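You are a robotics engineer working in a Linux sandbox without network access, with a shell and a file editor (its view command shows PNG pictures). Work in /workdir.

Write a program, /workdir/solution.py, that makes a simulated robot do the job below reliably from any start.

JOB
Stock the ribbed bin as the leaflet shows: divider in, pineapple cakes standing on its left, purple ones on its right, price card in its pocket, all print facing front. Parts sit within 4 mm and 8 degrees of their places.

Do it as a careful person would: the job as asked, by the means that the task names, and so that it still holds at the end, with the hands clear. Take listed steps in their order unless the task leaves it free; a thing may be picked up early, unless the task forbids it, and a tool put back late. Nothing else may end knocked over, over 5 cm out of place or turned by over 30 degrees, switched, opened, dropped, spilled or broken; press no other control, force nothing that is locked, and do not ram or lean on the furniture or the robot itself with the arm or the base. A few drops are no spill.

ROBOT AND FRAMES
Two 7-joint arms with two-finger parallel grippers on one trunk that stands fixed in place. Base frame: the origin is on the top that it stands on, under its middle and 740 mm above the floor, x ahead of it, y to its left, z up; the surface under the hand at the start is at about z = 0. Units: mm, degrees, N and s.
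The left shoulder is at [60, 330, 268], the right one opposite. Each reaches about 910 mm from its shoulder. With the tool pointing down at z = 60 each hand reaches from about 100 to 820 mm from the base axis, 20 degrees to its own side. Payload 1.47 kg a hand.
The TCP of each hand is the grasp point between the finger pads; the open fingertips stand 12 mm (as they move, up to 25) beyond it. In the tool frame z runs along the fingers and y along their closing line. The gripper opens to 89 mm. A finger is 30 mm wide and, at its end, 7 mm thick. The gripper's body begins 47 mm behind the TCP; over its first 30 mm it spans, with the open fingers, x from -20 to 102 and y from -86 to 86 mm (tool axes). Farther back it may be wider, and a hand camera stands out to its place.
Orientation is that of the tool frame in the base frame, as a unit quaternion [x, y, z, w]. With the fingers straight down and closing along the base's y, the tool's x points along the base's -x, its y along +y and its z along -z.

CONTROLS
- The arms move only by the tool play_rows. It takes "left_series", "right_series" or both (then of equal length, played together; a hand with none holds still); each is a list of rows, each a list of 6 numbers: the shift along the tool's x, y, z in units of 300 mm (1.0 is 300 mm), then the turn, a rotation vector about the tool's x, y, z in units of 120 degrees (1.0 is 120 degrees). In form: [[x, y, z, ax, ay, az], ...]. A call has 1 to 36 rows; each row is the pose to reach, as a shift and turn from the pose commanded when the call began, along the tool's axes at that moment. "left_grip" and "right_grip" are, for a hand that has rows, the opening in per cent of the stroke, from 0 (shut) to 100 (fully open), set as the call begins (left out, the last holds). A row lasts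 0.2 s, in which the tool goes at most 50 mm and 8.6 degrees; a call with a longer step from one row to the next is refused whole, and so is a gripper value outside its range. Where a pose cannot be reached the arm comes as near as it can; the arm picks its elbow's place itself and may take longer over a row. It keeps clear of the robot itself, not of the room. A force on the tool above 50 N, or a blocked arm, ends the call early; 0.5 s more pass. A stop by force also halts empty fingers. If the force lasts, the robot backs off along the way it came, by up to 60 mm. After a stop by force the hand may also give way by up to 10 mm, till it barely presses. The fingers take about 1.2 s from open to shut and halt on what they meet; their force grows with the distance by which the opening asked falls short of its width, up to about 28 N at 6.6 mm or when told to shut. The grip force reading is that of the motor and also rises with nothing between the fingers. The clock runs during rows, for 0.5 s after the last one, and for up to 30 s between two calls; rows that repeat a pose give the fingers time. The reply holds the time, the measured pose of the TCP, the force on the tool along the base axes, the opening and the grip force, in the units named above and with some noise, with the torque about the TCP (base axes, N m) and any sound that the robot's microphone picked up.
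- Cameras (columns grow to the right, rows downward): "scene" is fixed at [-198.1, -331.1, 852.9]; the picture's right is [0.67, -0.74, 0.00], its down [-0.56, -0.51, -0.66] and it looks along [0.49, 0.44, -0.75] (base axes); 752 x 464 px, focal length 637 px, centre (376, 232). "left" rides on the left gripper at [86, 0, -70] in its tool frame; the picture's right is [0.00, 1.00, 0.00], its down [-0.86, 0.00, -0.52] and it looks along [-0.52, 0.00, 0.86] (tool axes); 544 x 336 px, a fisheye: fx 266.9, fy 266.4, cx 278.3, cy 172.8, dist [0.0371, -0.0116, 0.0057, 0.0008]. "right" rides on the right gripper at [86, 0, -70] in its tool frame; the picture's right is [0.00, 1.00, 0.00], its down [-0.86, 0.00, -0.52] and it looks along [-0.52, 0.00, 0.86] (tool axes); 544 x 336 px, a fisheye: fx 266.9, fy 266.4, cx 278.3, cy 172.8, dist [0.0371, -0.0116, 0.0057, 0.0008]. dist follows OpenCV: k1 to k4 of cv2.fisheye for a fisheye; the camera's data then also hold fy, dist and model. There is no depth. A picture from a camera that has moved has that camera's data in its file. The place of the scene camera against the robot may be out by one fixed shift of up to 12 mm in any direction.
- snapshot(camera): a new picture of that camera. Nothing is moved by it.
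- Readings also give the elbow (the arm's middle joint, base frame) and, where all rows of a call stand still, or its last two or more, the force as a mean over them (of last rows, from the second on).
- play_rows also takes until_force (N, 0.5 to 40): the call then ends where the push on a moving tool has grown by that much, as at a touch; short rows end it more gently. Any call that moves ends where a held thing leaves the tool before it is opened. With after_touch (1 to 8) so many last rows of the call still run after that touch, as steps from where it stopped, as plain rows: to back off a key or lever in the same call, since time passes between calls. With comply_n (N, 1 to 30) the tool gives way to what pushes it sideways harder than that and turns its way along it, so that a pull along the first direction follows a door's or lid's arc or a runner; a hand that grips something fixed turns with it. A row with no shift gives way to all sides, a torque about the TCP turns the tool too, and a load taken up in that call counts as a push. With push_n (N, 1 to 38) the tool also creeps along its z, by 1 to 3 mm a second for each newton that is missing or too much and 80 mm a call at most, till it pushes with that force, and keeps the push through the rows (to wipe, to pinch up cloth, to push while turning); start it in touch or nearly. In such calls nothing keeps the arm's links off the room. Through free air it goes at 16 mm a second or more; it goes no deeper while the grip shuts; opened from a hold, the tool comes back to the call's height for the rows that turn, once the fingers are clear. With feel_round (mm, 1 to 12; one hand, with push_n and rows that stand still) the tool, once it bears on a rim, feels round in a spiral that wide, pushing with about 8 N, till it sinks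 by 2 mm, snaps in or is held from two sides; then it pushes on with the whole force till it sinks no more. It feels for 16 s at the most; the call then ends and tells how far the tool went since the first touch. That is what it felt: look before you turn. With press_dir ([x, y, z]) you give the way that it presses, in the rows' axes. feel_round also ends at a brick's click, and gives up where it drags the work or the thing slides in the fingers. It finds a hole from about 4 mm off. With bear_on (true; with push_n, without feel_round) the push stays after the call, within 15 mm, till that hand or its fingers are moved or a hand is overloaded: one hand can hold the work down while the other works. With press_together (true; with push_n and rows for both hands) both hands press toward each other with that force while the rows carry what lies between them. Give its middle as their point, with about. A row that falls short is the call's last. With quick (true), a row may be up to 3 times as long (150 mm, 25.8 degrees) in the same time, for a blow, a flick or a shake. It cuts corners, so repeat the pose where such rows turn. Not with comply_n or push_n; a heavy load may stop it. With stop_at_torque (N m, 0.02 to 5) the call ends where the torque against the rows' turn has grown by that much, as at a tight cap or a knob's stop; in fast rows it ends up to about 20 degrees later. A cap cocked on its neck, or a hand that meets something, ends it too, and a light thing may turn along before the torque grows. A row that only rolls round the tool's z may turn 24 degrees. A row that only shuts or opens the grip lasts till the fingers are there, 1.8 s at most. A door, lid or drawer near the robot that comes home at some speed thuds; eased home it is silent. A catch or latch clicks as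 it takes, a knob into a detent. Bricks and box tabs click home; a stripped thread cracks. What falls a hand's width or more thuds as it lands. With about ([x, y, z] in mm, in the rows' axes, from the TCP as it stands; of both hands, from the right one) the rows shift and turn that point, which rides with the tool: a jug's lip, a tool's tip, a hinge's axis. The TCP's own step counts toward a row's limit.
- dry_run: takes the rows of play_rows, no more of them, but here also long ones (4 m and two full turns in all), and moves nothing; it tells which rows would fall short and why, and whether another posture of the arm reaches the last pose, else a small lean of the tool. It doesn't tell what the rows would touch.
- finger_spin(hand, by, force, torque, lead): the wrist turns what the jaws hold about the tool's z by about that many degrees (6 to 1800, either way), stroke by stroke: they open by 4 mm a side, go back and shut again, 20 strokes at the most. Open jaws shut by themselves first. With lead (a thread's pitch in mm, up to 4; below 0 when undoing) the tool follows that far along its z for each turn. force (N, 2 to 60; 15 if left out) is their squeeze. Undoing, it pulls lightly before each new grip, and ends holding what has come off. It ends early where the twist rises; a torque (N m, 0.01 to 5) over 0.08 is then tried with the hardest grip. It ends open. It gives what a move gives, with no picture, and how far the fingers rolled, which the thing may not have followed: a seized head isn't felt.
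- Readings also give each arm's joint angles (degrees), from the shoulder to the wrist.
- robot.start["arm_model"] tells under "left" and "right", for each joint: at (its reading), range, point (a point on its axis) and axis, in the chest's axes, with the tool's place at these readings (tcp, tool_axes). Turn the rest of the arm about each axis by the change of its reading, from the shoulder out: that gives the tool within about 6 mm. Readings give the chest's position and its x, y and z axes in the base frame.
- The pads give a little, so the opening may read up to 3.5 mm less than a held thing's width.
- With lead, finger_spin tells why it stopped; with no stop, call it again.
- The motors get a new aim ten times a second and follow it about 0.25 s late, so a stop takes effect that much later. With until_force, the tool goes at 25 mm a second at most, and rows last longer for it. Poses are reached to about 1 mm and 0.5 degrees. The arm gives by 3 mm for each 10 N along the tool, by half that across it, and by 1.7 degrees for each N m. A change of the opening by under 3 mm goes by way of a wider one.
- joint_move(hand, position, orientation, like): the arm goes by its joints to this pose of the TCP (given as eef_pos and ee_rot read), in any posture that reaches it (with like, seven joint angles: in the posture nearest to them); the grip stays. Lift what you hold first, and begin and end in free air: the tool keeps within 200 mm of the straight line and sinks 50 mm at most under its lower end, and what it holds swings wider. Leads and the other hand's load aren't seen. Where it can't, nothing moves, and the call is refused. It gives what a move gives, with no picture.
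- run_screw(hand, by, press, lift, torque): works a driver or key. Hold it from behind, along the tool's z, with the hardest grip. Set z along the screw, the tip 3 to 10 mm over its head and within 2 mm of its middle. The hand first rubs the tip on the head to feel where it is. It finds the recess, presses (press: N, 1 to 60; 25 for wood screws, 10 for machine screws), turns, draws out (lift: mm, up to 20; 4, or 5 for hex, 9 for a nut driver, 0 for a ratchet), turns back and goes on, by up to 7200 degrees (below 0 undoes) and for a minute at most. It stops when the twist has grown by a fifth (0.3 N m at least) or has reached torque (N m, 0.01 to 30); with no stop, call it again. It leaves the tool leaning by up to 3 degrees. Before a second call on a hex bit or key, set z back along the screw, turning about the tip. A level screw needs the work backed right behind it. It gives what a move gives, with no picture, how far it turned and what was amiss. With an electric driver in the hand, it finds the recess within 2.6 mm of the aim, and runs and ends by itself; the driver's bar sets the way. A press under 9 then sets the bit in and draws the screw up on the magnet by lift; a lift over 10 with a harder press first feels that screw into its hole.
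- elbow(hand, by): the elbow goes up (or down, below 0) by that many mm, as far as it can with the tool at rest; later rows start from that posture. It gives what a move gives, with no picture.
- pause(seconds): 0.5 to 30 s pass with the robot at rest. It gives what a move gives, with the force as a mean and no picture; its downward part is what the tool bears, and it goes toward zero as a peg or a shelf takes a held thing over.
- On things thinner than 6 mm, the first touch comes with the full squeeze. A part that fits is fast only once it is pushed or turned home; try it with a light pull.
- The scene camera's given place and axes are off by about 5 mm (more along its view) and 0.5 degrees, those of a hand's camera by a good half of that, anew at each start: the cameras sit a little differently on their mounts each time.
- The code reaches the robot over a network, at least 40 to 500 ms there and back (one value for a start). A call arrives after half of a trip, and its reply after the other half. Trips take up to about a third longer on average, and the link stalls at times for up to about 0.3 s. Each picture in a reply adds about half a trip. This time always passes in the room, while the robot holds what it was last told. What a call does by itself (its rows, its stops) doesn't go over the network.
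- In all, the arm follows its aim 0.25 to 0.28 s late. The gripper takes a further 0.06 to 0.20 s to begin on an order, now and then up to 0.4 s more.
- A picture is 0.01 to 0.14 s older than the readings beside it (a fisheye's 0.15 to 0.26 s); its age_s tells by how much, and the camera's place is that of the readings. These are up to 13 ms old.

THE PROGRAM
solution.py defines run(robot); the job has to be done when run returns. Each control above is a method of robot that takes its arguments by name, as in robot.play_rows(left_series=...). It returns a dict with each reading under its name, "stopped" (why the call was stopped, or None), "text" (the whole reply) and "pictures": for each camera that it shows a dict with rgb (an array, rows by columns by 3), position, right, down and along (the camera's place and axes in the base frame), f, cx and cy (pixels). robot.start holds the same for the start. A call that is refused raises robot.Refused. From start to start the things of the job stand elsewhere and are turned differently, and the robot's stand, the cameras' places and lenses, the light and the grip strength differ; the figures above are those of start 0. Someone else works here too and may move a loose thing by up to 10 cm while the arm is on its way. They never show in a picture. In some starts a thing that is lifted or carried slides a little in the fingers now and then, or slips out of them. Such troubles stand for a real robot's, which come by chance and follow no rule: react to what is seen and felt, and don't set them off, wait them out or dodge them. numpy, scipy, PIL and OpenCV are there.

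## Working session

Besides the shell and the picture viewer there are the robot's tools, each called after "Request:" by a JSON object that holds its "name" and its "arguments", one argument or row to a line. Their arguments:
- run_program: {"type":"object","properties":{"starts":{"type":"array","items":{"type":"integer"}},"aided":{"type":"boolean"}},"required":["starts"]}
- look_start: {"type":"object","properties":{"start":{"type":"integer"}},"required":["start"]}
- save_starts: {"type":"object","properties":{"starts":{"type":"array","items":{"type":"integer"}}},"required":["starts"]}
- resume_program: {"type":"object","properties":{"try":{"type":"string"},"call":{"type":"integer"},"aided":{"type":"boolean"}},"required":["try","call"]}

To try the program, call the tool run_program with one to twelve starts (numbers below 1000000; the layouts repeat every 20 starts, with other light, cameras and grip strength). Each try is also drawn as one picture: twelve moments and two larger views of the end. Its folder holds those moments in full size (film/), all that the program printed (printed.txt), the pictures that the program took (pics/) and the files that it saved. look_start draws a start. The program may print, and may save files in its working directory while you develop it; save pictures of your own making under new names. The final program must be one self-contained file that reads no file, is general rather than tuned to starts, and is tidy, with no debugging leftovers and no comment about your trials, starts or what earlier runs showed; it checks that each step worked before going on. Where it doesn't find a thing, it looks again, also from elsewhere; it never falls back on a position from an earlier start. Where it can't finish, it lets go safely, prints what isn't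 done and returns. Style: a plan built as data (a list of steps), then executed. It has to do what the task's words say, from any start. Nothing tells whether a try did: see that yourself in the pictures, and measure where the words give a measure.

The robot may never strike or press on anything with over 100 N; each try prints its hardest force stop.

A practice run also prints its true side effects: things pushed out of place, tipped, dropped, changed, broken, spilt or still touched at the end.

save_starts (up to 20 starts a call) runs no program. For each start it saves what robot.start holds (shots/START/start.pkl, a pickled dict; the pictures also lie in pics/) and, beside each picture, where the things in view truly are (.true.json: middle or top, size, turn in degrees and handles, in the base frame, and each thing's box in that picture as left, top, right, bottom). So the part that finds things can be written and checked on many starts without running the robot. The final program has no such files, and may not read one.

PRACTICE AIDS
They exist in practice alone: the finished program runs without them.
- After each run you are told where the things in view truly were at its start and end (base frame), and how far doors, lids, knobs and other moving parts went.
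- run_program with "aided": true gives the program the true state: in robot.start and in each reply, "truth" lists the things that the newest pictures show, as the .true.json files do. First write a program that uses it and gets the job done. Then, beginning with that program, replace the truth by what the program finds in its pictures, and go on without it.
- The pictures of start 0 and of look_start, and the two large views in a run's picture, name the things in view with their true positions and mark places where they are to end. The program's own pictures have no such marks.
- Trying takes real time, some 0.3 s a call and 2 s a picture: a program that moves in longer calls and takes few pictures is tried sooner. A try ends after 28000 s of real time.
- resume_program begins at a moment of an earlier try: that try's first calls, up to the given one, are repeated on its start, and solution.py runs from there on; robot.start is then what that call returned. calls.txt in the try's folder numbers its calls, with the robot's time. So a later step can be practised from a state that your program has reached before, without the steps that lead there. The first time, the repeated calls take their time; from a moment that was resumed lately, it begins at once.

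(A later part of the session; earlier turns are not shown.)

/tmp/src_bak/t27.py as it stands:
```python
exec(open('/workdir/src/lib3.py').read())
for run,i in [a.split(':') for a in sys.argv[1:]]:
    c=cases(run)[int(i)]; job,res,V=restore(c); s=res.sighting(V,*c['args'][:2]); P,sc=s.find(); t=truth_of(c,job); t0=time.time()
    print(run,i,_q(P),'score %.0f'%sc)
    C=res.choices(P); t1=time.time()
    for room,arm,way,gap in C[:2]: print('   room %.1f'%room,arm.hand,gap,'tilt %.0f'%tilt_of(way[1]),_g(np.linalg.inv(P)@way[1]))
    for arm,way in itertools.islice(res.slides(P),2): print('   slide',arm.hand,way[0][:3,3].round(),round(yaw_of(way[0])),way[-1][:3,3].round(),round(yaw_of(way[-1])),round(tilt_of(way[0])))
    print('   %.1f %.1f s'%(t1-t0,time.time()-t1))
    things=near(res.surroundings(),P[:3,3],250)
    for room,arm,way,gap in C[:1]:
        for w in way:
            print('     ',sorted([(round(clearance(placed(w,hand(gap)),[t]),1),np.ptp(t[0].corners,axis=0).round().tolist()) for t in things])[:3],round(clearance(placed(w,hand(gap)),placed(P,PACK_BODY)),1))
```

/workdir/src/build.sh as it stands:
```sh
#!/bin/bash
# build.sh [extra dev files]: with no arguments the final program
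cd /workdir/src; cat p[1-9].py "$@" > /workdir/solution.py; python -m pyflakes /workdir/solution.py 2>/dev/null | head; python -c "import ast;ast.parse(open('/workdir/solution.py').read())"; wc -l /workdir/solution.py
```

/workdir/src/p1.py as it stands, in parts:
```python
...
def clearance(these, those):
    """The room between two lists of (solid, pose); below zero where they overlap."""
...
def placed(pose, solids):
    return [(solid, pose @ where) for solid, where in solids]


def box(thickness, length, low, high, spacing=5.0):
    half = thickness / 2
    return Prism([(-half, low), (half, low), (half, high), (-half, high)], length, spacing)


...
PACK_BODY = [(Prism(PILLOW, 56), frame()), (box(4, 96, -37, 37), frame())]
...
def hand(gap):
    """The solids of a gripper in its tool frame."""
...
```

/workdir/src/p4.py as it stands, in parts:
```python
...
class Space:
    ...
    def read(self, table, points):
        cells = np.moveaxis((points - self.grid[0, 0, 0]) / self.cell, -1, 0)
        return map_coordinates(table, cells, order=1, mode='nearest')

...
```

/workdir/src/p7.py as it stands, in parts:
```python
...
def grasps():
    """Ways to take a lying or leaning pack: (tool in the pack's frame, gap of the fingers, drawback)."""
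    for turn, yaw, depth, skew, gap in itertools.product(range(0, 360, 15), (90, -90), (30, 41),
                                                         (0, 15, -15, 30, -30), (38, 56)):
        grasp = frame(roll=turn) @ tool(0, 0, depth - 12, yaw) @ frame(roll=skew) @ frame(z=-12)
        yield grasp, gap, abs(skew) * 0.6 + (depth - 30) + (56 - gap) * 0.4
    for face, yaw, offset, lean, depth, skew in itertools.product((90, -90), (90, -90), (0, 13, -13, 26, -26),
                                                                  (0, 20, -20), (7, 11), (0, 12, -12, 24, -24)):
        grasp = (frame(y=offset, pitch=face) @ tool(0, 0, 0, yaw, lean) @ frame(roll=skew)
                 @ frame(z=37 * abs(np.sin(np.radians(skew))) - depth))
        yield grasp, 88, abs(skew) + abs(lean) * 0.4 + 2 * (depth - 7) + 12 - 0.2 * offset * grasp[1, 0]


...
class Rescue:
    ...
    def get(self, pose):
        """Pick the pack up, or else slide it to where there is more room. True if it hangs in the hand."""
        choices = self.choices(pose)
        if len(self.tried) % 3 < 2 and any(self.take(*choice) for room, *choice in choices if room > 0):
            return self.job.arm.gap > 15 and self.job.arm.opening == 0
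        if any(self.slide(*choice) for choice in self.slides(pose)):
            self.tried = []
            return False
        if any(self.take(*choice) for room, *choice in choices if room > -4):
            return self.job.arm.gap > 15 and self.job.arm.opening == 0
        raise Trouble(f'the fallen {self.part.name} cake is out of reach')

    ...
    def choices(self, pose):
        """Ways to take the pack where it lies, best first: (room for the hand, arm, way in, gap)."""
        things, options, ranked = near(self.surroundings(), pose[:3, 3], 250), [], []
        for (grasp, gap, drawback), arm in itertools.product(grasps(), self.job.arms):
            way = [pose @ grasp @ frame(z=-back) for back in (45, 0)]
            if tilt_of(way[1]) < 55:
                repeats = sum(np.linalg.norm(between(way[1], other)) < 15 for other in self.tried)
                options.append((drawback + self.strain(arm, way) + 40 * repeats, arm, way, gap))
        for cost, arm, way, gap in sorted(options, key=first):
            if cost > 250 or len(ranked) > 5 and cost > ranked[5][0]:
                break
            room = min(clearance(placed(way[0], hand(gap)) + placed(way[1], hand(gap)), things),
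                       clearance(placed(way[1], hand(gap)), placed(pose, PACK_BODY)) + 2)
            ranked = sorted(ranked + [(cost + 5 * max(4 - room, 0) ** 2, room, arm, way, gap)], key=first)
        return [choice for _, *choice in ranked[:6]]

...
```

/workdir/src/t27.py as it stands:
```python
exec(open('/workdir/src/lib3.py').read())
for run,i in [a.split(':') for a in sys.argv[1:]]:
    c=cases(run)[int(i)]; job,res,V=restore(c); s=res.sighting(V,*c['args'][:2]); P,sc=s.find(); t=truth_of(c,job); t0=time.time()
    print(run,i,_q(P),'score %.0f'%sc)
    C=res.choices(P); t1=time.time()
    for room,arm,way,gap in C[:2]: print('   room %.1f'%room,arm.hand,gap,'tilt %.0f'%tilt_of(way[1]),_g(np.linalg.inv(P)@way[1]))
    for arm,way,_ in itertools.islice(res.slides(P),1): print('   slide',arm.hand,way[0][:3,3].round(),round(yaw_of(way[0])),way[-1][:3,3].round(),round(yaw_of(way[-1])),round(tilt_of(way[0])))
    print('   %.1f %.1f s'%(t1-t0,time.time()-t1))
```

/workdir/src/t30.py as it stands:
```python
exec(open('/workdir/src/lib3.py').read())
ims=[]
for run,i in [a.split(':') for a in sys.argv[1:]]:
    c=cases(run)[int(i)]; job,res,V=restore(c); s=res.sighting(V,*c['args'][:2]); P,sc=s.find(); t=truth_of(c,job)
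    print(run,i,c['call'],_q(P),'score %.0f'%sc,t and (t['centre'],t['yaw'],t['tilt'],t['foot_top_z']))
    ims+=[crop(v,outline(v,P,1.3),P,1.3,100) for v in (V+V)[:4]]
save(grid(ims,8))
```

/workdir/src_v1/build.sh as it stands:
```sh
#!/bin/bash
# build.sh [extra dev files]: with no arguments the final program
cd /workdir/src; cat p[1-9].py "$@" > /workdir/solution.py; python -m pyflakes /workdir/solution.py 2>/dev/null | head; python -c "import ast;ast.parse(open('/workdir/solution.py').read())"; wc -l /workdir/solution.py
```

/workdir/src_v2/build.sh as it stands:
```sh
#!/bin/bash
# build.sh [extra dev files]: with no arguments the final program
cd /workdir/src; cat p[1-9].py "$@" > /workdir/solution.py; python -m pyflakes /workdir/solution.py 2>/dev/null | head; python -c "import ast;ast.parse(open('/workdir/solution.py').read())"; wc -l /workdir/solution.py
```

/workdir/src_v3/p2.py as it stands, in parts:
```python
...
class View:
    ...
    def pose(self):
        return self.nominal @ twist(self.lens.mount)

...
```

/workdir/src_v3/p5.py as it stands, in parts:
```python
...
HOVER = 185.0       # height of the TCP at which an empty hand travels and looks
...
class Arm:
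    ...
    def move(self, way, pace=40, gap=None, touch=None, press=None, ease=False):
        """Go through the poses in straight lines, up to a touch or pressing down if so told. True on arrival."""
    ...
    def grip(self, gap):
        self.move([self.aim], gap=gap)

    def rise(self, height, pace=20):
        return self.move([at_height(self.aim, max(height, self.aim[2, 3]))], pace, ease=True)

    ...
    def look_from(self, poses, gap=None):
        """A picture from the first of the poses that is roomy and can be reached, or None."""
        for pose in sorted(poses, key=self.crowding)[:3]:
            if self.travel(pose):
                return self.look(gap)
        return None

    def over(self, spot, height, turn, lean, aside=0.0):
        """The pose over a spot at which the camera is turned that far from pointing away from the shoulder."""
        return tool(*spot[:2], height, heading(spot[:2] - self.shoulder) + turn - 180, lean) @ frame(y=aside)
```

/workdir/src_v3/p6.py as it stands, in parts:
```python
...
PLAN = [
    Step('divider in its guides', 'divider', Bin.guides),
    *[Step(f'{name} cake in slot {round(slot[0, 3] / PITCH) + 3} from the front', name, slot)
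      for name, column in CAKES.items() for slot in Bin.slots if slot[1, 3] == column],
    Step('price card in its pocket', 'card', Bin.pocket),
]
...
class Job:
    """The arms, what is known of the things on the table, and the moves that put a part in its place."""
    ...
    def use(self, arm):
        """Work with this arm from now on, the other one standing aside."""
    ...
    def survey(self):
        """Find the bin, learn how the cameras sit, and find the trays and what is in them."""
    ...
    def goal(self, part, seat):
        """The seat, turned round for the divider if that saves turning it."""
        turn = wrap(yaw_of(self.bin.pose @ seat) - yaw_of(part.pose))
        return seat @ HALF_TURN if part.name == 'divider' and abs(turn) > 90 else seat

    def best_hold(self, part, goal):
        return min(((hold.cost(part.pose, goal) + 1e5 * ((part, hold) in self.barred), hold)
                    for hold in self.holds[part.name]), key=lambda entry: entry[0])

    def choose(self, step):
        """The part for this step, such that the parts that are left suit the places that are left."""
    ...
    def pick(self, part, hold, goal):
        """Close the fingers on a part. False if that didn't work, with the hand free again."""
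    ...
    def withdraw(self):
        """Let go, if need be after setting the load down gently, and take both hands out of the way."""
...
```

```bash
cd /workdir/src; python - <<'E'
s=open('p7.py').read()
s=s.replace('''            room = min(clearance(placed(way[0], hand(gap)) + placed(way[1], hand(gap)), things),
                       clearance(placed(way[1], hand(gap)), placed(pose, PACK_BODY)) + 2)
''','''            closing = [finger for less in (11, 22) for finger in hand(max(gap - less, 32))[:2]]
            room = min(clearance(placed(way[0], hand(gap)) + placed(way[1], hand(gap)), things),
                       clearance(placed(way[1], closing), things) + 2,
                       clearance(placed(way[1], hand(gap)), placed(pose, PACK_BODY)) + 2)
''')
open('p7.py','w').write(s)
E
export OMP_NUM_THREADS=1 OPENBLAS_NUM_THREADS=1; python t27.py 024_start411:4 024_start411:5 024_start406:0 024_start406:1 024_start410:0 & python t30.py 024_start410:0 024_start411:5 024_start406:0 024_start406:1; wait
```

```text
024_start410 0 93 [252, -80, 38] n[0.32, -0.6, -0.73] top[-0.58, -0.74, 0.35] score 3453 ([252.0, -79.0, 38.0], 155.0, 39, [-11.0, 87.0])
024_start411 5 327 [334, 9, 53] n[0.87, 0.2, -0.46] top[0.44, 0.11, 0.89] score 2060 ([334.0, 9.0, 52.0], -77.0, 60, [13.0, 92.0])
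024_start406 0 111 [392, 96, 56] n[-0.2, -0.1, -0.97] top[0.16, -0.99, 0.07] score 4841 ([392.0, 96.0, 56.0], -171.0, 11, [33.0, 80.0])
024_start406 1 133 [374, 116, 54] n[0.16, -0.03, -0.99] top[0.13, -0.99, 0.05] score 4861 ([375.0, 116.0, 56.0], -171.0, 9, [34.0, 78.0])
024_start411 4 [341, 11, 54] n[0.93, 0.22, -0.3] top[0.3, 0.06, 0.95] score 2135
   room 0.5 left 56 tilt 3 at[-3, 0, 30] z[0.26, 0.0, -0.97] y[-0.97, 0.0, -0.26] x[-0.0, -1.0, -0.0]
   room 0.5 right 56 tilt 3 at[-3, 0, 30] z[0.26, -0.0, -0.97] y[0.97, 0.0, 0.26] x[-0.0, 1.0, -0.0]
   11.0 2.7 s
024_start411 5 [334, 9, 53] n[0.87, 0.2, -0.46] top[0.44, 0.11, 0.89] score 2060
   room 1.5 left 56 tilt 3 at[-6, 0, 28] z[0.5, 0.0, -0.87] y[-0.87, 0.0, -0.5] x[-0.0, -1.0, -0.0]
   room 1.5 right 56 tilt 3 at[-6, 0, 28] z[0.5, 0.0, -0.87] y[0.87, 0.0, 0.5] x[-0.0, 1.0, -0.0]
   10.0 2.7 s
024_start406 0 [392, 96, 56] n[-0.2, -0.1, -0.97] top[0.16, -0.99, 0.07] score 4841
   room -1.3 left 56 tilt 51 at[-6, -20, 34] z[0.5, 0.43, -0.75] y[0.87, -0.25, 0.43] x[-0.0, 0.87, 0.5]
   room -1.3 right 56 tilt 51 at[-6, -20, 34] z[0.5, 0.43, -0.75] y[0.87, -0.25, 0.43] x[-0.0, 0.87, 0.5]
   slide left [392.  96.  92.] 98 [371. 118.  92.] 98 0
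   13.3 2.8 s
024_start406 1 [374, 116, 54] n[0.16, -0.03, -0.99] top[0.13, -0.99, 0.05] score 4861
   room 0.6 left 88 tilt 9 at[-7, 26, 0] z[1.0, -0.0, -0.0] y[0.0, 0.0, 1.0] x[0.0, 1.0, -0.0]
   room 0.6 left 88 tilt 9 at[-7, 13, 0] z[1.0, -0.0, -0.0] y[0.0, 0.0, 1.0] x[0.0, 1.0, -0.0]
   slide left [374. 116.  88.] 98 [388. 122.  88.] 98 0
   11.6 2.8 s
024_start410 0 [252, -80, 38] n[0.32, -0.6, -0.73] top[-0.58, -0.74, 0.35] score 3453
   room -5.5 right 38 tilt 21 at[-6, 20, 20] z[0.5, -0.61, -0.61] y[0.87, 0.35, 0.35] x[-0.0, 0.71, -0.71]
   room -5.5 right 38 tilt 21 at[-6, 20, 20] z[0.5, -0.61, -0.61] y[-0.87, -0.35, -0.35] x[-0.0, -0.71, 0.71]
   9.6 2.0 s
```

View /workdir/v/a.png

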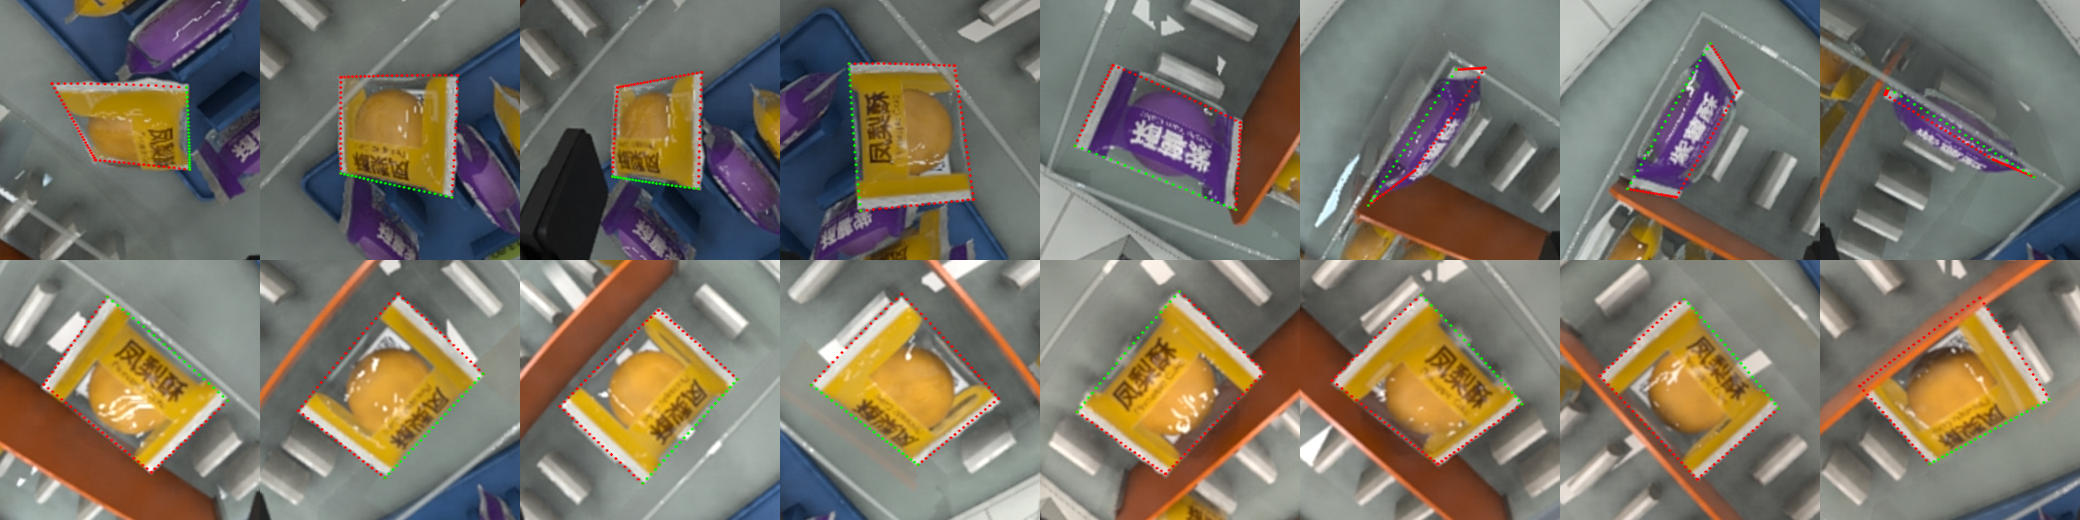

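```bash
cd /workdir/src; python - <<'E'
s=open('p7.py').read()
a=s.index("            closing = [finger"); b=s.index("            ranked = sorted(ranked")
s=s[:a]+'''            mouth = box(26, gap - 6, -40, 4), way[1]
            room = min(clearance(placed(way[0], hand(gap)) + placed(way[1], hand(gap)) + [mouth], things),
                       clearance(placed(way[1], hand(gap)), placed(pose, PACK_BODY)) + 2)
'''+s[b:]
s=s.replace('''        yield grasp, 88, abs(skew) + abs(lean) * 0.4 + 2 * (depth - 7) + 12 - 0.2 * offset * grasp[1, 0]
''','''        for gap in (88, 80):
            yield grasp, gap, abs(skew) + abs(lean) * 0.4 + 2 * (depth - 7) + 100 - gap - 0.2 * offset * grasp[1, 0]
''')
s=s.replace("if room > -4):","if room > -8):")
open('p7.py','w').write(s)
E
export OMP_NUM_THREADS=1 OPENBLAS_NUM_THREADS=1; python t27.py 024_start411:4 024_start411:5 024_start406:0 > /tmp/a.txt & python t27.py 024_start406:1 024_start406:3 024_start410:0 ; wait; cat /tmp/a.txt
```

```text
024_start406 1 [374, 116, 54] n[0.16, -0.03, -0.99] top[0.13, -0.99, 0.05] score 4861
   room -1.3 left 80 tilt 9 at[-7, 26, 0] z[1.0, -0.0, -0.0] y[0.0, 0.0, 1.0] x[0.0, 1.0, -0.0]
   room -1.4 left 80 tilt 9 at[-7, 13, 0] z[1.0, -0.0, -0.0] y[0.0, 0.0, 1.0] x[0.0, 1.0, -0.0]
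   slide left [374. 116.  88.] 98 [388. 122.  88.] 98 0
   22.2 2.4 s
024_start406 3 [377, 112, 54] n[0.17, -0.04, -0.98] top[0.12, -0.99, 0.06] score 4469
   room -1.2 left 88 tilt 18 at[-3, 13, -1] z[0.98, -0.0, 0.21] y[-0.21, 0.0, 0.98] x[0.0, 1.0, -0.0]
   room -1.4 left 88 tilt 18 at[1, 26, 0] z[0.98, -0.0, 0.21] y[-0.21, 0.0, 0.98] x[0.0, 1.0, -0.0]
   slide left [377. 112.  89.] 97 [391. 119.  89.] 97 0
   18.9 2.9 s
024_start410 0 [252, -80, 38] n[0.32, -0.6, -0.73] top[-0.58, -0.74, 0.35] score 3453
   room -5.5 right 38 tilt 21 at[-6, 20, 20] z[0.5, -0.61, -0.61] y[0.87, 0.35, 0.35] x[-0.0, 0.71, -0.71]
   room -5.5 right 38 tilt 21 at[-6, 20, 20] z[0.5, -0.61, -0.61] y[-0.87, -0.35, -0.35] x[-0.0, -0.71, 0.71]
   14.7 2.2 s
024_start411 4 [341, 11, 54] n[0.93, 0.22, -0.3] top[0.3, 0.06, 0.95] score 2135
   room -1.4 left 56 tilt 12 at[-6, 0, 39] z[0.5, 0.0, -0.87] y[-0.87, 0.0, -0.5] x[-0.0, -1.0, -0.0]
   room -1.4 right 56 tilt 12 at[-6, 0, 39] z[0.5, 0.0, -0.87] y[0.87, 0.0, 0.5] x[-0.0, 1.0, -0.0]
   15.4 3.0 s
024_start411 5 [334, 9, 53] n[0.87, 0.2, -0.46] top[0.44, 0.11, 0.89] score 2060
   room -2.3 left 38 tilt 3 at[-6, 0, 28] z[0.5, 0.0, -0.87] y[-0.87, 0.0, -0.5] x[-0.0, -1.0, -0.0]
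   room -2.3 right 38 tilt 3 at[-6, 0, 28] z[0.5, 0.0, -0.87] y[0.87, 0.0, 0.5] x[-0.0, 1.0, -0.0]
   17.1 2.9 s
024_start406 0 [392, 96, 56] n[-0.2, -0.1, -0.97] top[0.16, -0.99, 0.07] score 4841
   room -2.3 left 38 tilt 48 at[-6, -28, 0] z[0.5, 0.87, -0.0] y[0.87, -0.5, 0.0] x[-0.0, 0.0, 1.0]
   room -2.3 right 38 tilt 48 at[-6, -28, 0] z[0.5, 0.87, -0.0] y[-0.87, 0.5, 0.0] x[-0.0, -0.0, -1.0]
   slide left [392.  96.  92.] 98 [371. 118.  92.] 98 0
   21.5 2.8 s
```

```bash
cd /workdir/runs; for d in *; do f=$d/calls.txt; grep -c . $f >/dev/null 2>&1 || continue; n=$(grep -n 'held thing left' $d/printed.txt | grep -v 'take\|inspect\|hand_over' | head -3 | cut -c1-100 | tr '\n' '|'); [ -n "$n" ] && echo "$d done_before=$(awk '/held thing left/{exit} /^Done/{n++} END{print n}' $d/printed.txt) $n"; done; ls | wc -l; ls | tr '\n' ' '; head -5 023_start513/calls.txt
```

```text
009_start0 done_before= 7:    47 carry at [253.3 194.1 200.2] STOP stopped in row 9 (left hand): the held thing left the too|24:    107 carry at [ 240.4 -144.9  139.5] STOP stopped in row 1 (right hand): the held thing left t|
009_start215 done_before= 16:    78 carry at [290.4 425.7 140.1] STOP stopped in row 1 (left hand): the held thing left the to|24:    106 carry at [222.3 205.3 200.8] STOP stopped in row 10 (right hand): the held thing left the|36:    149 carry at [247.6 -44.  140.6] STOP stopped in row 1 (right hand): the held thing left the |
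011_start215 done_before= 45:    118 lift at [290.6 -45.1 181.7] STOP stopped in row 7 (right hand): the held thing left the t|
013_start114 done_before= 22:    127 lift at [241.7 -94.  197. ] STOP stopped in row 7 (right hand): the held thing left the t|
017_start314 done_before=9 29:   #226 place.rise.move t=350 at [196.6, 376.8, 175.1] STOP stopped in row 7 (left hand): the hel|39:   #268 place.rise.move t=413 at [328.0, 375.8, 162.6] STOP stopped in row 7 (left hand): the hel|
018_start401 done_before=3 13:   #117 place.rise.move t=168 at [333.1, 404.8, 196.7] STOP stopped in row 10 (left hand): the he|
018_start402 done_before=8 24:   #206 place.rise.move t=324 at [472.3, -244.5, 196.8] STOP stopped in row 10 (right hand): the |
021_start411 done_before=1 21:   #155 _dropping.place.rise.move t=248 at [284.9, 273.1, 193.6] STOP stopped in row 9 (left hand|
023_start513 done_before=5 17:   #152 place.rise.move t=246 at [430.1, -245.5, 165.6] STOP stopped in row 7 (right hand): the h|
023_start515 done_before=6 21:   #175 place.rise.move t=282 at [247.4, -45.3, 165.4] STOP stopped in row 7 (left hand): the hel|
023_start516 done_before=4 18:   #136 place.rise.move t=214 at [378.8, 385.7, 186.0] STOP stopped in row 8 (left hand): the hel|
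023_start519 done_before=5 17:   #155 place.rise.move t=243 at [378.9, -245.4, 172.7] STOP stopped in row 7 (right hand): the h|
62
002_start18 003_start0 004_start0 005_start0 006_start0 007_start0 008_start0 009_start0 009_start118 009_start215 010_start215 011_start0 011_start215 012_start0 013_start111 013_start114 013_start118 013_start215 014_start0 015_start0 016_start301 016_start302 017_start301 017_start305 017_start314 017_start318 018_start400 018_start401 018_start402 018_start403 018_start404 018_start405 018_start406 018_start407 018_start408 018_start409 019_start0 020_start0 021_start410 021_start411 021_start412 021_start413 022_start410 022_start411 022_start412 022_start413 023_start510 023_start511 023_start512 023_start513 023_start514 023_start515 023_start516 023_start517 023_start518 023_start519 024_start402 024_start406 024_start409 024_start410 024_start411 024_start413 1 1.4 s play_rows
2 5.2 s joint_move
3 9.6 s joint_move
4 10.7 s play_rows
5 10.8 s snapshot
```

```bash
cd /workdir/src; cat > drop2.py <<'E'


# ================================================================ development only: see where the divider and the card land
def run(robot):
    job = Job(robot); job.survey()
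    for step in (PLAN[0], PLAN[-1]):
        job.left = [step]; part = job.choose(step); seat = job.goal(part, step.seat); hold = job.best_hold(part, job.bin.pose @ seat)[1]
        job.use(hold.arm); arm = hold.arm
        if job.pick(part, hold, job.bin.pose @ seat):
            rng = np.random.default_rng(int(job.bin.pose[0, 3] * 10) + len(step.name))
            arm.rise(arm.aim[2, 3] + rng.uniform(80, 115)); arm.move([arm.aim] * 4, gap=7); arm.grip(0); arm.rise(HOVER)
            arm.look_from([arm.over(part.pose[:3, 3], 260, turn, 10) for turn in (0, 60, -60)], gap=88)
    job.withdraw()
E
./build.sh drop2.py spy.py
```

```text
1627 /workdir/solution.py
```

Request:
{"name": "run_program", "arguments": {
  "starts": [600,603,607,612,617],
  "aided": true
}}

```text
start 600: the program ran to its end; ended at 127 s after 78 calls; force stops 0; side effects: none; picture: runs/025_start600/film.png
truly, at the start (base frame, mm): ribbed cake bin middle [260.0, 111.0, 53.0], turned -99.0 degrees; bin divider middle [285.0, 426.0, 52.0], turned -90.0 degrees; sleeved price card middle [285.0, -245.0, 37.0], turned -180.0 degrees; purple yam cake pack middle [197.0, 325.0, 45.0], turned -90.0 degrees; pineapple cake pack middle [241.0, 325.0, 45.0], turned -90.0 degrees; pineapple cake pack middle [285.0, 325.0, 45.0], turned 90.0 degrees; purple yam cake pack middle [329.0, 325.0, 45.0], turned -90.0 degrees; pineapple cake pack middle [373.0, 325.0, 45.0], turned -90.0 degrees; purple yam cake pack middle [197.0, -145.0, 45.0], turned 90.0 degrees; pineapple cake pack middle [241.0, -145.0, 45.0], turned -90.0 degrees; purple yam cake pack middle [285.0, -145.0, 45.0], turned -90.0 degrees; pineapple cake pack middle [329.0, -145.0, 45.0], turned -90.0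 degrees; purple yam cake pack middle [373.0, -145.0, 45.0], turned -90.0 degrees; cake display leaflet middle [526.0, 90.0, 133.0], turned -90.0 degrees; brown cake tray middle [285.0, 360.0, 23.0], turned -90.0 degrees; blue cake tray middle [285.0, -180.0, 23.0], turned -90.0 degrees
truly, at the end (base frame, mm): ribbed cake bin middle [260.0, 111.0, 53.0], turned -99.0 degrees; bin divider middle [285.0, 426.0, 52.0], turned -90.0 degrees; sleeved price card middle [285.0, -245.0, 37.0], turned -180.0 degrees; purple yam cake pack middle [197.0, 325.0, 45.0], turned -90.0 degrees; pineapple cake pack middle [241.0, 325.0, 45.0], turned -90.0 degrees; pineapple cake pack middle [285.0, 325.0, 45.0], turned 90.0 degrees; purple yam cake pack middle [329.0, 325.0, 45.0], turned -90.0 degrees; pineapple cake pack middle [373.0, 325.0, 45.0], turned -90.0 degrees; purple yam cake pack middle [197.0, -145.0, 45.0], turned 90.0 degrees; pineapple cake pack middle [241.0, -145.0, 45.0], turned -90.0 degrees; purple yam cake pack middle [285.0, -145.0, 45.0], turned -90.0 degrees; pineapple cake pack middle [329.0, -145.0, 45.0], turned -90.0 degrees; purple yam cake pack middle [373.0, -145.0, 45.0], turned -90.0 degrees; brown cake tray middle [285.0, 360.0, 23.0], turned -90.0 degrees; blue cake tray middle [285.0, -180.0, 23.0], turned -90.0 degrees
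|0.7) pu'(88,35.0|1.2) di(0,-66.0|0.0)
    pick divider [285.1, 425.8, 52.0, 90.1] left 90 0 -> True gap 2.9 t=80
    pick card [285.0, -244.7, 37.0, -90.3] right 90 0 -> True gap 1.5 t=108
calls 79
=========================================================================================================================================================================================================================================================================================================================================================================================================================================================================================================================================================================================================================================================================================================================================================================================================================================================================================================================================================================================================================================================================================================================================================================================================================================================================================================================================================================================================================================================================================================================================================================================================================================================================================================================================================================================================================================================================================================================================================================================================================================================================================================================================================================================================================================================================================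===================================================================================================

start 603: the program ran to its end; ended at 112 s after 81 calls; force stops 0; side effects: none; picture: runs/025_start603/film.png
truly, at the start (base frame, mm): ribbed cake bin middle [317.0, 119.0, 53.0], turned -94.0 degrees; bin divider middle [335.0, 476.0, 52.0], turned -90.0 degrees; sleeved price card middle [335.0, -195.0, 37.0], turned -180.0 degrees; purple yam cake pack middle [247.0, 375.0, 45.0], turned -90.0 degrees; pineapple cake pack middle [291.0, 375.0, 45.0], turned -90.0 degrees; pineapple cake pack middle [335.0, 375.0, 45.0], turned 90.0 degrees; purple yam cake pack middle [379.0, 375.0, 45.0], turned -90.0 degrees; pineapple cake pack middle [423.0, 375.0, 45.0], turned -90.0 degrees; purple yam cake pack middle [247.0, -95.0, 45.0], turned 90.0 degrees; pineapple cake pack middle [291.0, -95.0, 45.0], turned -90.0 degrees; purple yam cake pack middle [335.0, -95.0, 45.0], turned -90.0 degrees; pineapple cake pack middle [379.0, -95.0, 45.0], turned -90.0 degrees; purple yam cake pack middle [423.0, -95.0, 45.0], turned -90.0 degrees; cake display leaflet middle [582.0, 125.0, 133.0], turned -90.0 degrees; brown cake tray middle [335.0, 410.0, 23.0], turned -90.0 degrees; blue cake tray middle [335.0, -130.0, 23.0], turned -90.0 degrees
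truly, at the end (base frame, mm): ribbed cake bin middle [317.0, 119.0, 53.0], turned -94.0 degrees; bin divider middle [335.0, 476.0, 52.0], turned -90.0 degrees; sleeved price card middle [335.0, -194.0, 37.0], turned 180.0 degrees; purple yam cake pack middle [247.0, 375.0, 45.0], turned -90.0 degrees; pineapple cake pack middle [291.0, 375.0, 45.0], turned -90.0 degrees; pineapple cake pack middle [335.0, 375.0, 45.0], turned 90.0 degrees; purple yam cake pack middle [379.0, 375.0, 45.0], turned -90.0 degrees; pineapple cake pack middle [423.0, 375.0, 45.0], turned -90.0 degrees; purple yam cake pack middle [247.0, -95.0, 45.0], turned 90.0 degrees; pineapple cake pack middle [291.0, -95.0, 45.0], turned -90.0 degrees; purple yam cake pack middle [335.0, -95.0, 45.0], turned -90.0 degrees; pineapple cake pack middle [379.0, -95.0, 45.0], turned -90.0 degrees; purple yam cake pack middle [423.0, -95.0, 45.0], turned -90.0 degrees; brown cake tray middle [335.0, 410.0, 23.0], turned -90.0 degrees; blue cake tray middle [335.0, -130.0, 23.0], turned -90.0 degrees
1.0) pu'(88,35.0|0.8) di(-0,-66.0|0.0)
    pick divider [335.7, 475.7, 52.0, 89.9] left 90 0 -> True gap 3.3 t=77
    pick card [335.1, -194.6, 37.0, -89.9] right -90 0 -> True gap 1.7 t=98
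calls 82
============================================================================================================================================================================================================================================================================================================================================================================================================================================================================================================================================================================================================================================================================================================================================================================================================================================================================================================================================================================================================================================================================================================================================================================================================================================================================================================================================================================================================================================================================================================================================================================================================================================================================================================================================================================================================================================================================================================================================================================================================================================================================================================================================================================================================================================================================================================================================================================================

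start 607: the program ran to its end; ended at 110 s after 78 calls; force stops 0; side effects: none; picture: runs/025_start607/film.png
truly, at the start (base frame, mm): ribbed cake bin middle [333.0, 115.0, 53.0], turned -99.0 degrees; bin divider middle [385.0, 426.0, 52.0], turned -90.0 degrees; sleeved price card middle [385.0, -245.0, 37.0], turned -180.0 degrees; purple yam cake pack middle [297.0, 325.0, 45.0], turned -90.0 degrees; pineapple cake pack middle [341.0, 325.0, 45.0], turned -90.0 degrees; pineapple cake pack middle [385.0, 325.0, 45.0], turned 90.0 degrees; purple yam cake pack middle [429.0, 325.0, 45.0], turned -90.0 degrees; pineapple cake pack middle [473.0, 325.0, 45.0], turned -90.0 degrees; purple yam cake pack middle [297.0, -145.0, 45.0], turned 90.0 degrees; pineapple cake pack middle [341.0, -145.0, 45.0], turned -90.0 degrees; purple yam cake pack middle [385.0, -145.0, 45.0], turned -90.0 degrees; pineapple cake pack middle [429.0, -145.0, 45.0], turned -90.0 degrees; purple yam cake pack middle [473.0, -145.0, 45.0], turned -90.0 degrees; blue cake tray middle [385.0, -180.0, 23.0], turned -90.0 degrees; brown cake tray middle [385.0, 360.0, 23.0], turned -90.0 degrees; cake display leaflet middle [631.0, 100.0, 133.0], turned -91.0 degrees
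truly, at the end (base frame, mm): ribbed cake bin middle [333.0, 115.0, 53.0], turned -99.0 degrees; bin divider middle [386.0, 426.0, 52.0], turned -90.0 degrees; sleeved price card middle [385.0, -244.0, 37.0], turned 180.0 degrees; purple yam cake pack middle [297.0, 325.0, 45.0], turned -90.0 degrees; pineapple cake pack middle [341.0, 325.0, 45.0], turned -90.0 degrees; pineapple cake pack middle [385.0, 325.0, 45.0], turned 90.0 degrees; purple yam cake pack middle [429.0, 325.0, 45.0], turned -90.0 degrees; pineapple cake pack middle [473.0, 325.0, 45.0], turned -90.0 degrees; purple yam cake pack middle [297.0, -144.0, 45.0], turned 90.0 degrees; pineapple cake pack middle [341.0, -144.0, 45.0], turned -90.0 degrees; purple yam cake pack middle [385.0, -144.0, 45.0], turned -90.0 degrees; pineapple cake pack middle [429.0, -144.0, 45.0], turned -90.0 degrees; purple yam cake pack middle [473.0, -144.0, 45.0], turned -90.0 degrees; brown cake tray middle [385.0, 360.0, 23.0], turned -90.0 degrees; blue cake tray middle [385.0, -179.0, 23.0], turned -90.0 degrees
|0.7) pu'(88,35.0|0.7) di(0,-66.0|0.0)
    pick divider [384.7, 425.9, 52.0, 90.0] left 90 0 -> True gap 2.7 t=73
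    pick card [384.5, -244.0, 37.0, -89.9] right -90 0 -> True gap 1.4 t=96
calls 79
============================================================================================================================================================================================================================================================================================================================================================================================================================================================================================================================================================================================================================================================================================================================================================================================================================================================================================================================================================================================================================================================================================================================================================================================================================================================================================================================================================================================================================================================================================================================================================================================================================================================================================================================================================================================================================================================================================================================================================================================================================================================================================================================================================================================================================================================================================================================================================================================

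start 612: the program ran to its end; ended at 105 s after 78 calls; force stops 0; side effects: none; picture: runs/025_start612/film.png
truly, at the start (base frame, mm): ribbed cake bin middle [314.0, 105.0, 53.0], turned -87.0 degrees; bin divider middle [335.0, 426.0, 52.0], turned -90.0 degrees; sleeved price card middle [335.0, -245.0, 37.0], turned -180.0 degrees; purple yam cake pack middle [247.0, 325.0, 45.0], turned -90.0 degrees; pineapple cake pack middle [291.0, 325.0, 45.0], turned -90.0 degrees; pineapple cake pack middle [335.0, 325.0, 45.0], turned 90.0 degrees; purple yam cake pack middle [379.0, 325.0, 45.0], turned -90.0 degrees; pineapple cake pack middle [423.0, 325.0, 45.0], turned -90.0 degrees; purple yam cake pack middle [247.0, -145.0, 45.0], turned 90.0 degrees; pineapple cake pack middle [291.0, -145.0, 45.0], turned -90.0 degrees; purple yam cake pack middle [335.0, -145.0, 45.0], turned -90.0 degrees; pineapple cake pack middle [379.0, -145.0, 45.0], turned -90.0 degrees; purple yam cake pack middle [423.0, -145.0, 45.0], turned -90.0 degrees; brown cake tray middle [335.0, 360.0, 23.0], turned -90.0 degrees; blue cake tray middle [335.0, -180.0, 23.0], turned -90.0 degrees; cake display leaflet middle [576.0, 90.0, 133.0], turned -90.0 degrees
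truly, at the end (base frame, mm): ribbed cake bin middle [314.0, 105.0, 53.0], turned -87.0 degrees; bin divider middle [338.0, 425.0, 52.0], turned -90.0 degrees; sleeved price card middle [336.0, -246.0, 37.0], turned -180.0 degrees; purple yam cake pack middle [247.0, 325.0, 45.0], turned -90.0 degrees; pineapple cake pack middle [291.0, 325.0, 45.0], turned -90.0 degrees; pineapple cake pack middle [335.0, 325.0, 45.0], turned 90.0 degrees; purple yam cake pack middle [379.0, 325.0, 45.0], turned -90.0 degrees; pineapple cake pack middle [423.0, 325.0, 45.0], turned -90.0 degrees; purple yam cake pack middle [247.0, -145.0, 45.0], turned 90.0 degrees; pineapple cake pack middle [291.0, -145.0, 45.0], turned -90.0 degrees; purple yam cake pack middle [335.0, -145.0, 45.0], turned -90.0 degrees; pineapple cake pack middle [379.0, -145.0, 45.0], turned -90.0 degrees; purple yam cake pack middle [423.0, -145.0, 45.0], turned -90.0 degrees; brown cake tray middle [335.0, 360.0, 23.0], turned -90.0 degrees; blue cake tray middle [335.0, -180.0, 23.0], turned -90.0 degrees
|0.8) pu'(88,35.0|0.9) di(0,-66.0|0.0)
    pick divider [334.6, 425.9, 52.0, 89.8] left 90 0 -> True gap 2.6 t=70
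    pick card [335.5, -244.3, 37.0, -89.7] right -90 0 -> True gap 1.6 t=91
calls 79
============================================================================================================================================================================================================================================================================================================================================================================================================================================================================================================================================================================================================================================================================================================================================================================================================================================================================================================================================================================================================================================================================================================================================================================================================================================================================================================================================================================================================================================================================================================================================================================================================================================================================================================================================================================================================================================================================================================================================================================================================================================================================================================================================================================================================================================================================================================================================================================================

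start 617: the program ran to its end; ended at 131 s after 78 calls; force stops 0; side effects: none; picture: runs/025_start617/film.png
truly, at the start (base frame, mm): ribbed cake bin middle [363.0, 202.0, 53.0], turned -99.0 degrees; bin divider middle [385.0, 526.0, 52.0], turned -90.0 degrees; sleeved price card middle [385.0, -145.0, 37.0], turned -180.0 degrees; purple yam cake pack middle [297.0, 425.0, 45.0], turned -90.0 degrees; pineapple cake pack middle [341.0, 425.0, 45.0], turned -90.0 degrees; pineapple cake pack middle [385.0, 425.0, 45.0], turned 90.0 degrees; purple yam cake pack middle [429.0, 425.0, 45.0], turned -90.0 degrees; pineapple cake pack middle [473.0, 425.0, 45.0], turned -90.0 degrees; purple yam cake pack middle [297.0, -45.0, 45.0], turned 90.0 degrees; pineapple cake pack middle [341.0, -45.0, 45.0], turned -90.0 degrees; purple yam cake pack middle [385.0, -45.0, 45.0], turned -90.0 degrees; pineapple cake pack middle [429.0, -45.0, 45.0], turned -90.0 degrees; purple yam cake pack middle [473.0, -45.0, 45.0], turned -90.0 degrees; brown cake tray middle [385.0, 460.0, 23.0], turned -90.0 degrees; blue cake tray middle [385.0, -80.0, 23.0], turned -90.0 degrees; cake display leaflet middle [632.0, 169.0, 133.0], turned -91.0 degrees
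truly, at the end (base frame, mm): ribbed cake bin middle [363.0, 202.0, 53.0], turned -99.0 degrees; bin divider middle [385.0, 526.0, 52.0], turned -90.0 degrees; sleeved price card middle [386.0, -145.0, 37.0], turned -180.0 degrees; purple yam cake pack middle [297.0, 425.0, 45.0], turned -90.0 degrees; pineapple cake pack middle [341.0, 425.0, 45.0], turned -90.0 degrees; pineapple cake pack middle [385.0, 425.0, 45.0], turned 90.0 degrees; purple yam cake pack middle [429.0, 425.0, 45.0], turned -90.0 degrees; pineapple cake pack middle [473.0, 425.0, 45.0], turned -90.0 degrees; purple yam cake pack middle [297.0, -45.0, 45.0], turned 90.0 degrees; pineapple cake pack middle [341.0, -45.0, 45.0], turned -90.0 degrees; purple yam cake pack middle [385.0, -45.0, 45.0], turned -90.0 degrees; pineapple cake pack middle [429.0, -45.0, 45.0], turned -90.0 degrees; purple yam cake pack middle [473.0, -45.0, 45.0], turned -90.0 degrees; brown cake tray middle [385.0, 460.0, 23.0], turned -90.0 degrees
.9) pu'(88,35.0|0.8) di(0,-66.0|0.0)
    pick divider [384.5, 526.3, 52.0, 89.8] left 90 0 -> True gap 2.9 t=87
    pick card [384.6, -145.0, 37.0, -90.1] right -90 15 -> True gap 1.9 t=114
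calls 79
============================================================================================================================================================================================================================================================================================================================================================================================================================================================================================================================================================================================================================================================================================================================================================================================================================================================================================================================================================================================================================================================================================================================================================================================================================================================================================================================================================================================================================================================================================================================================================================================================================================================================================================================================================================================================================================================================================================================================================================================================================================================================================================================================================================================================================================================================================================================================================================================
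```

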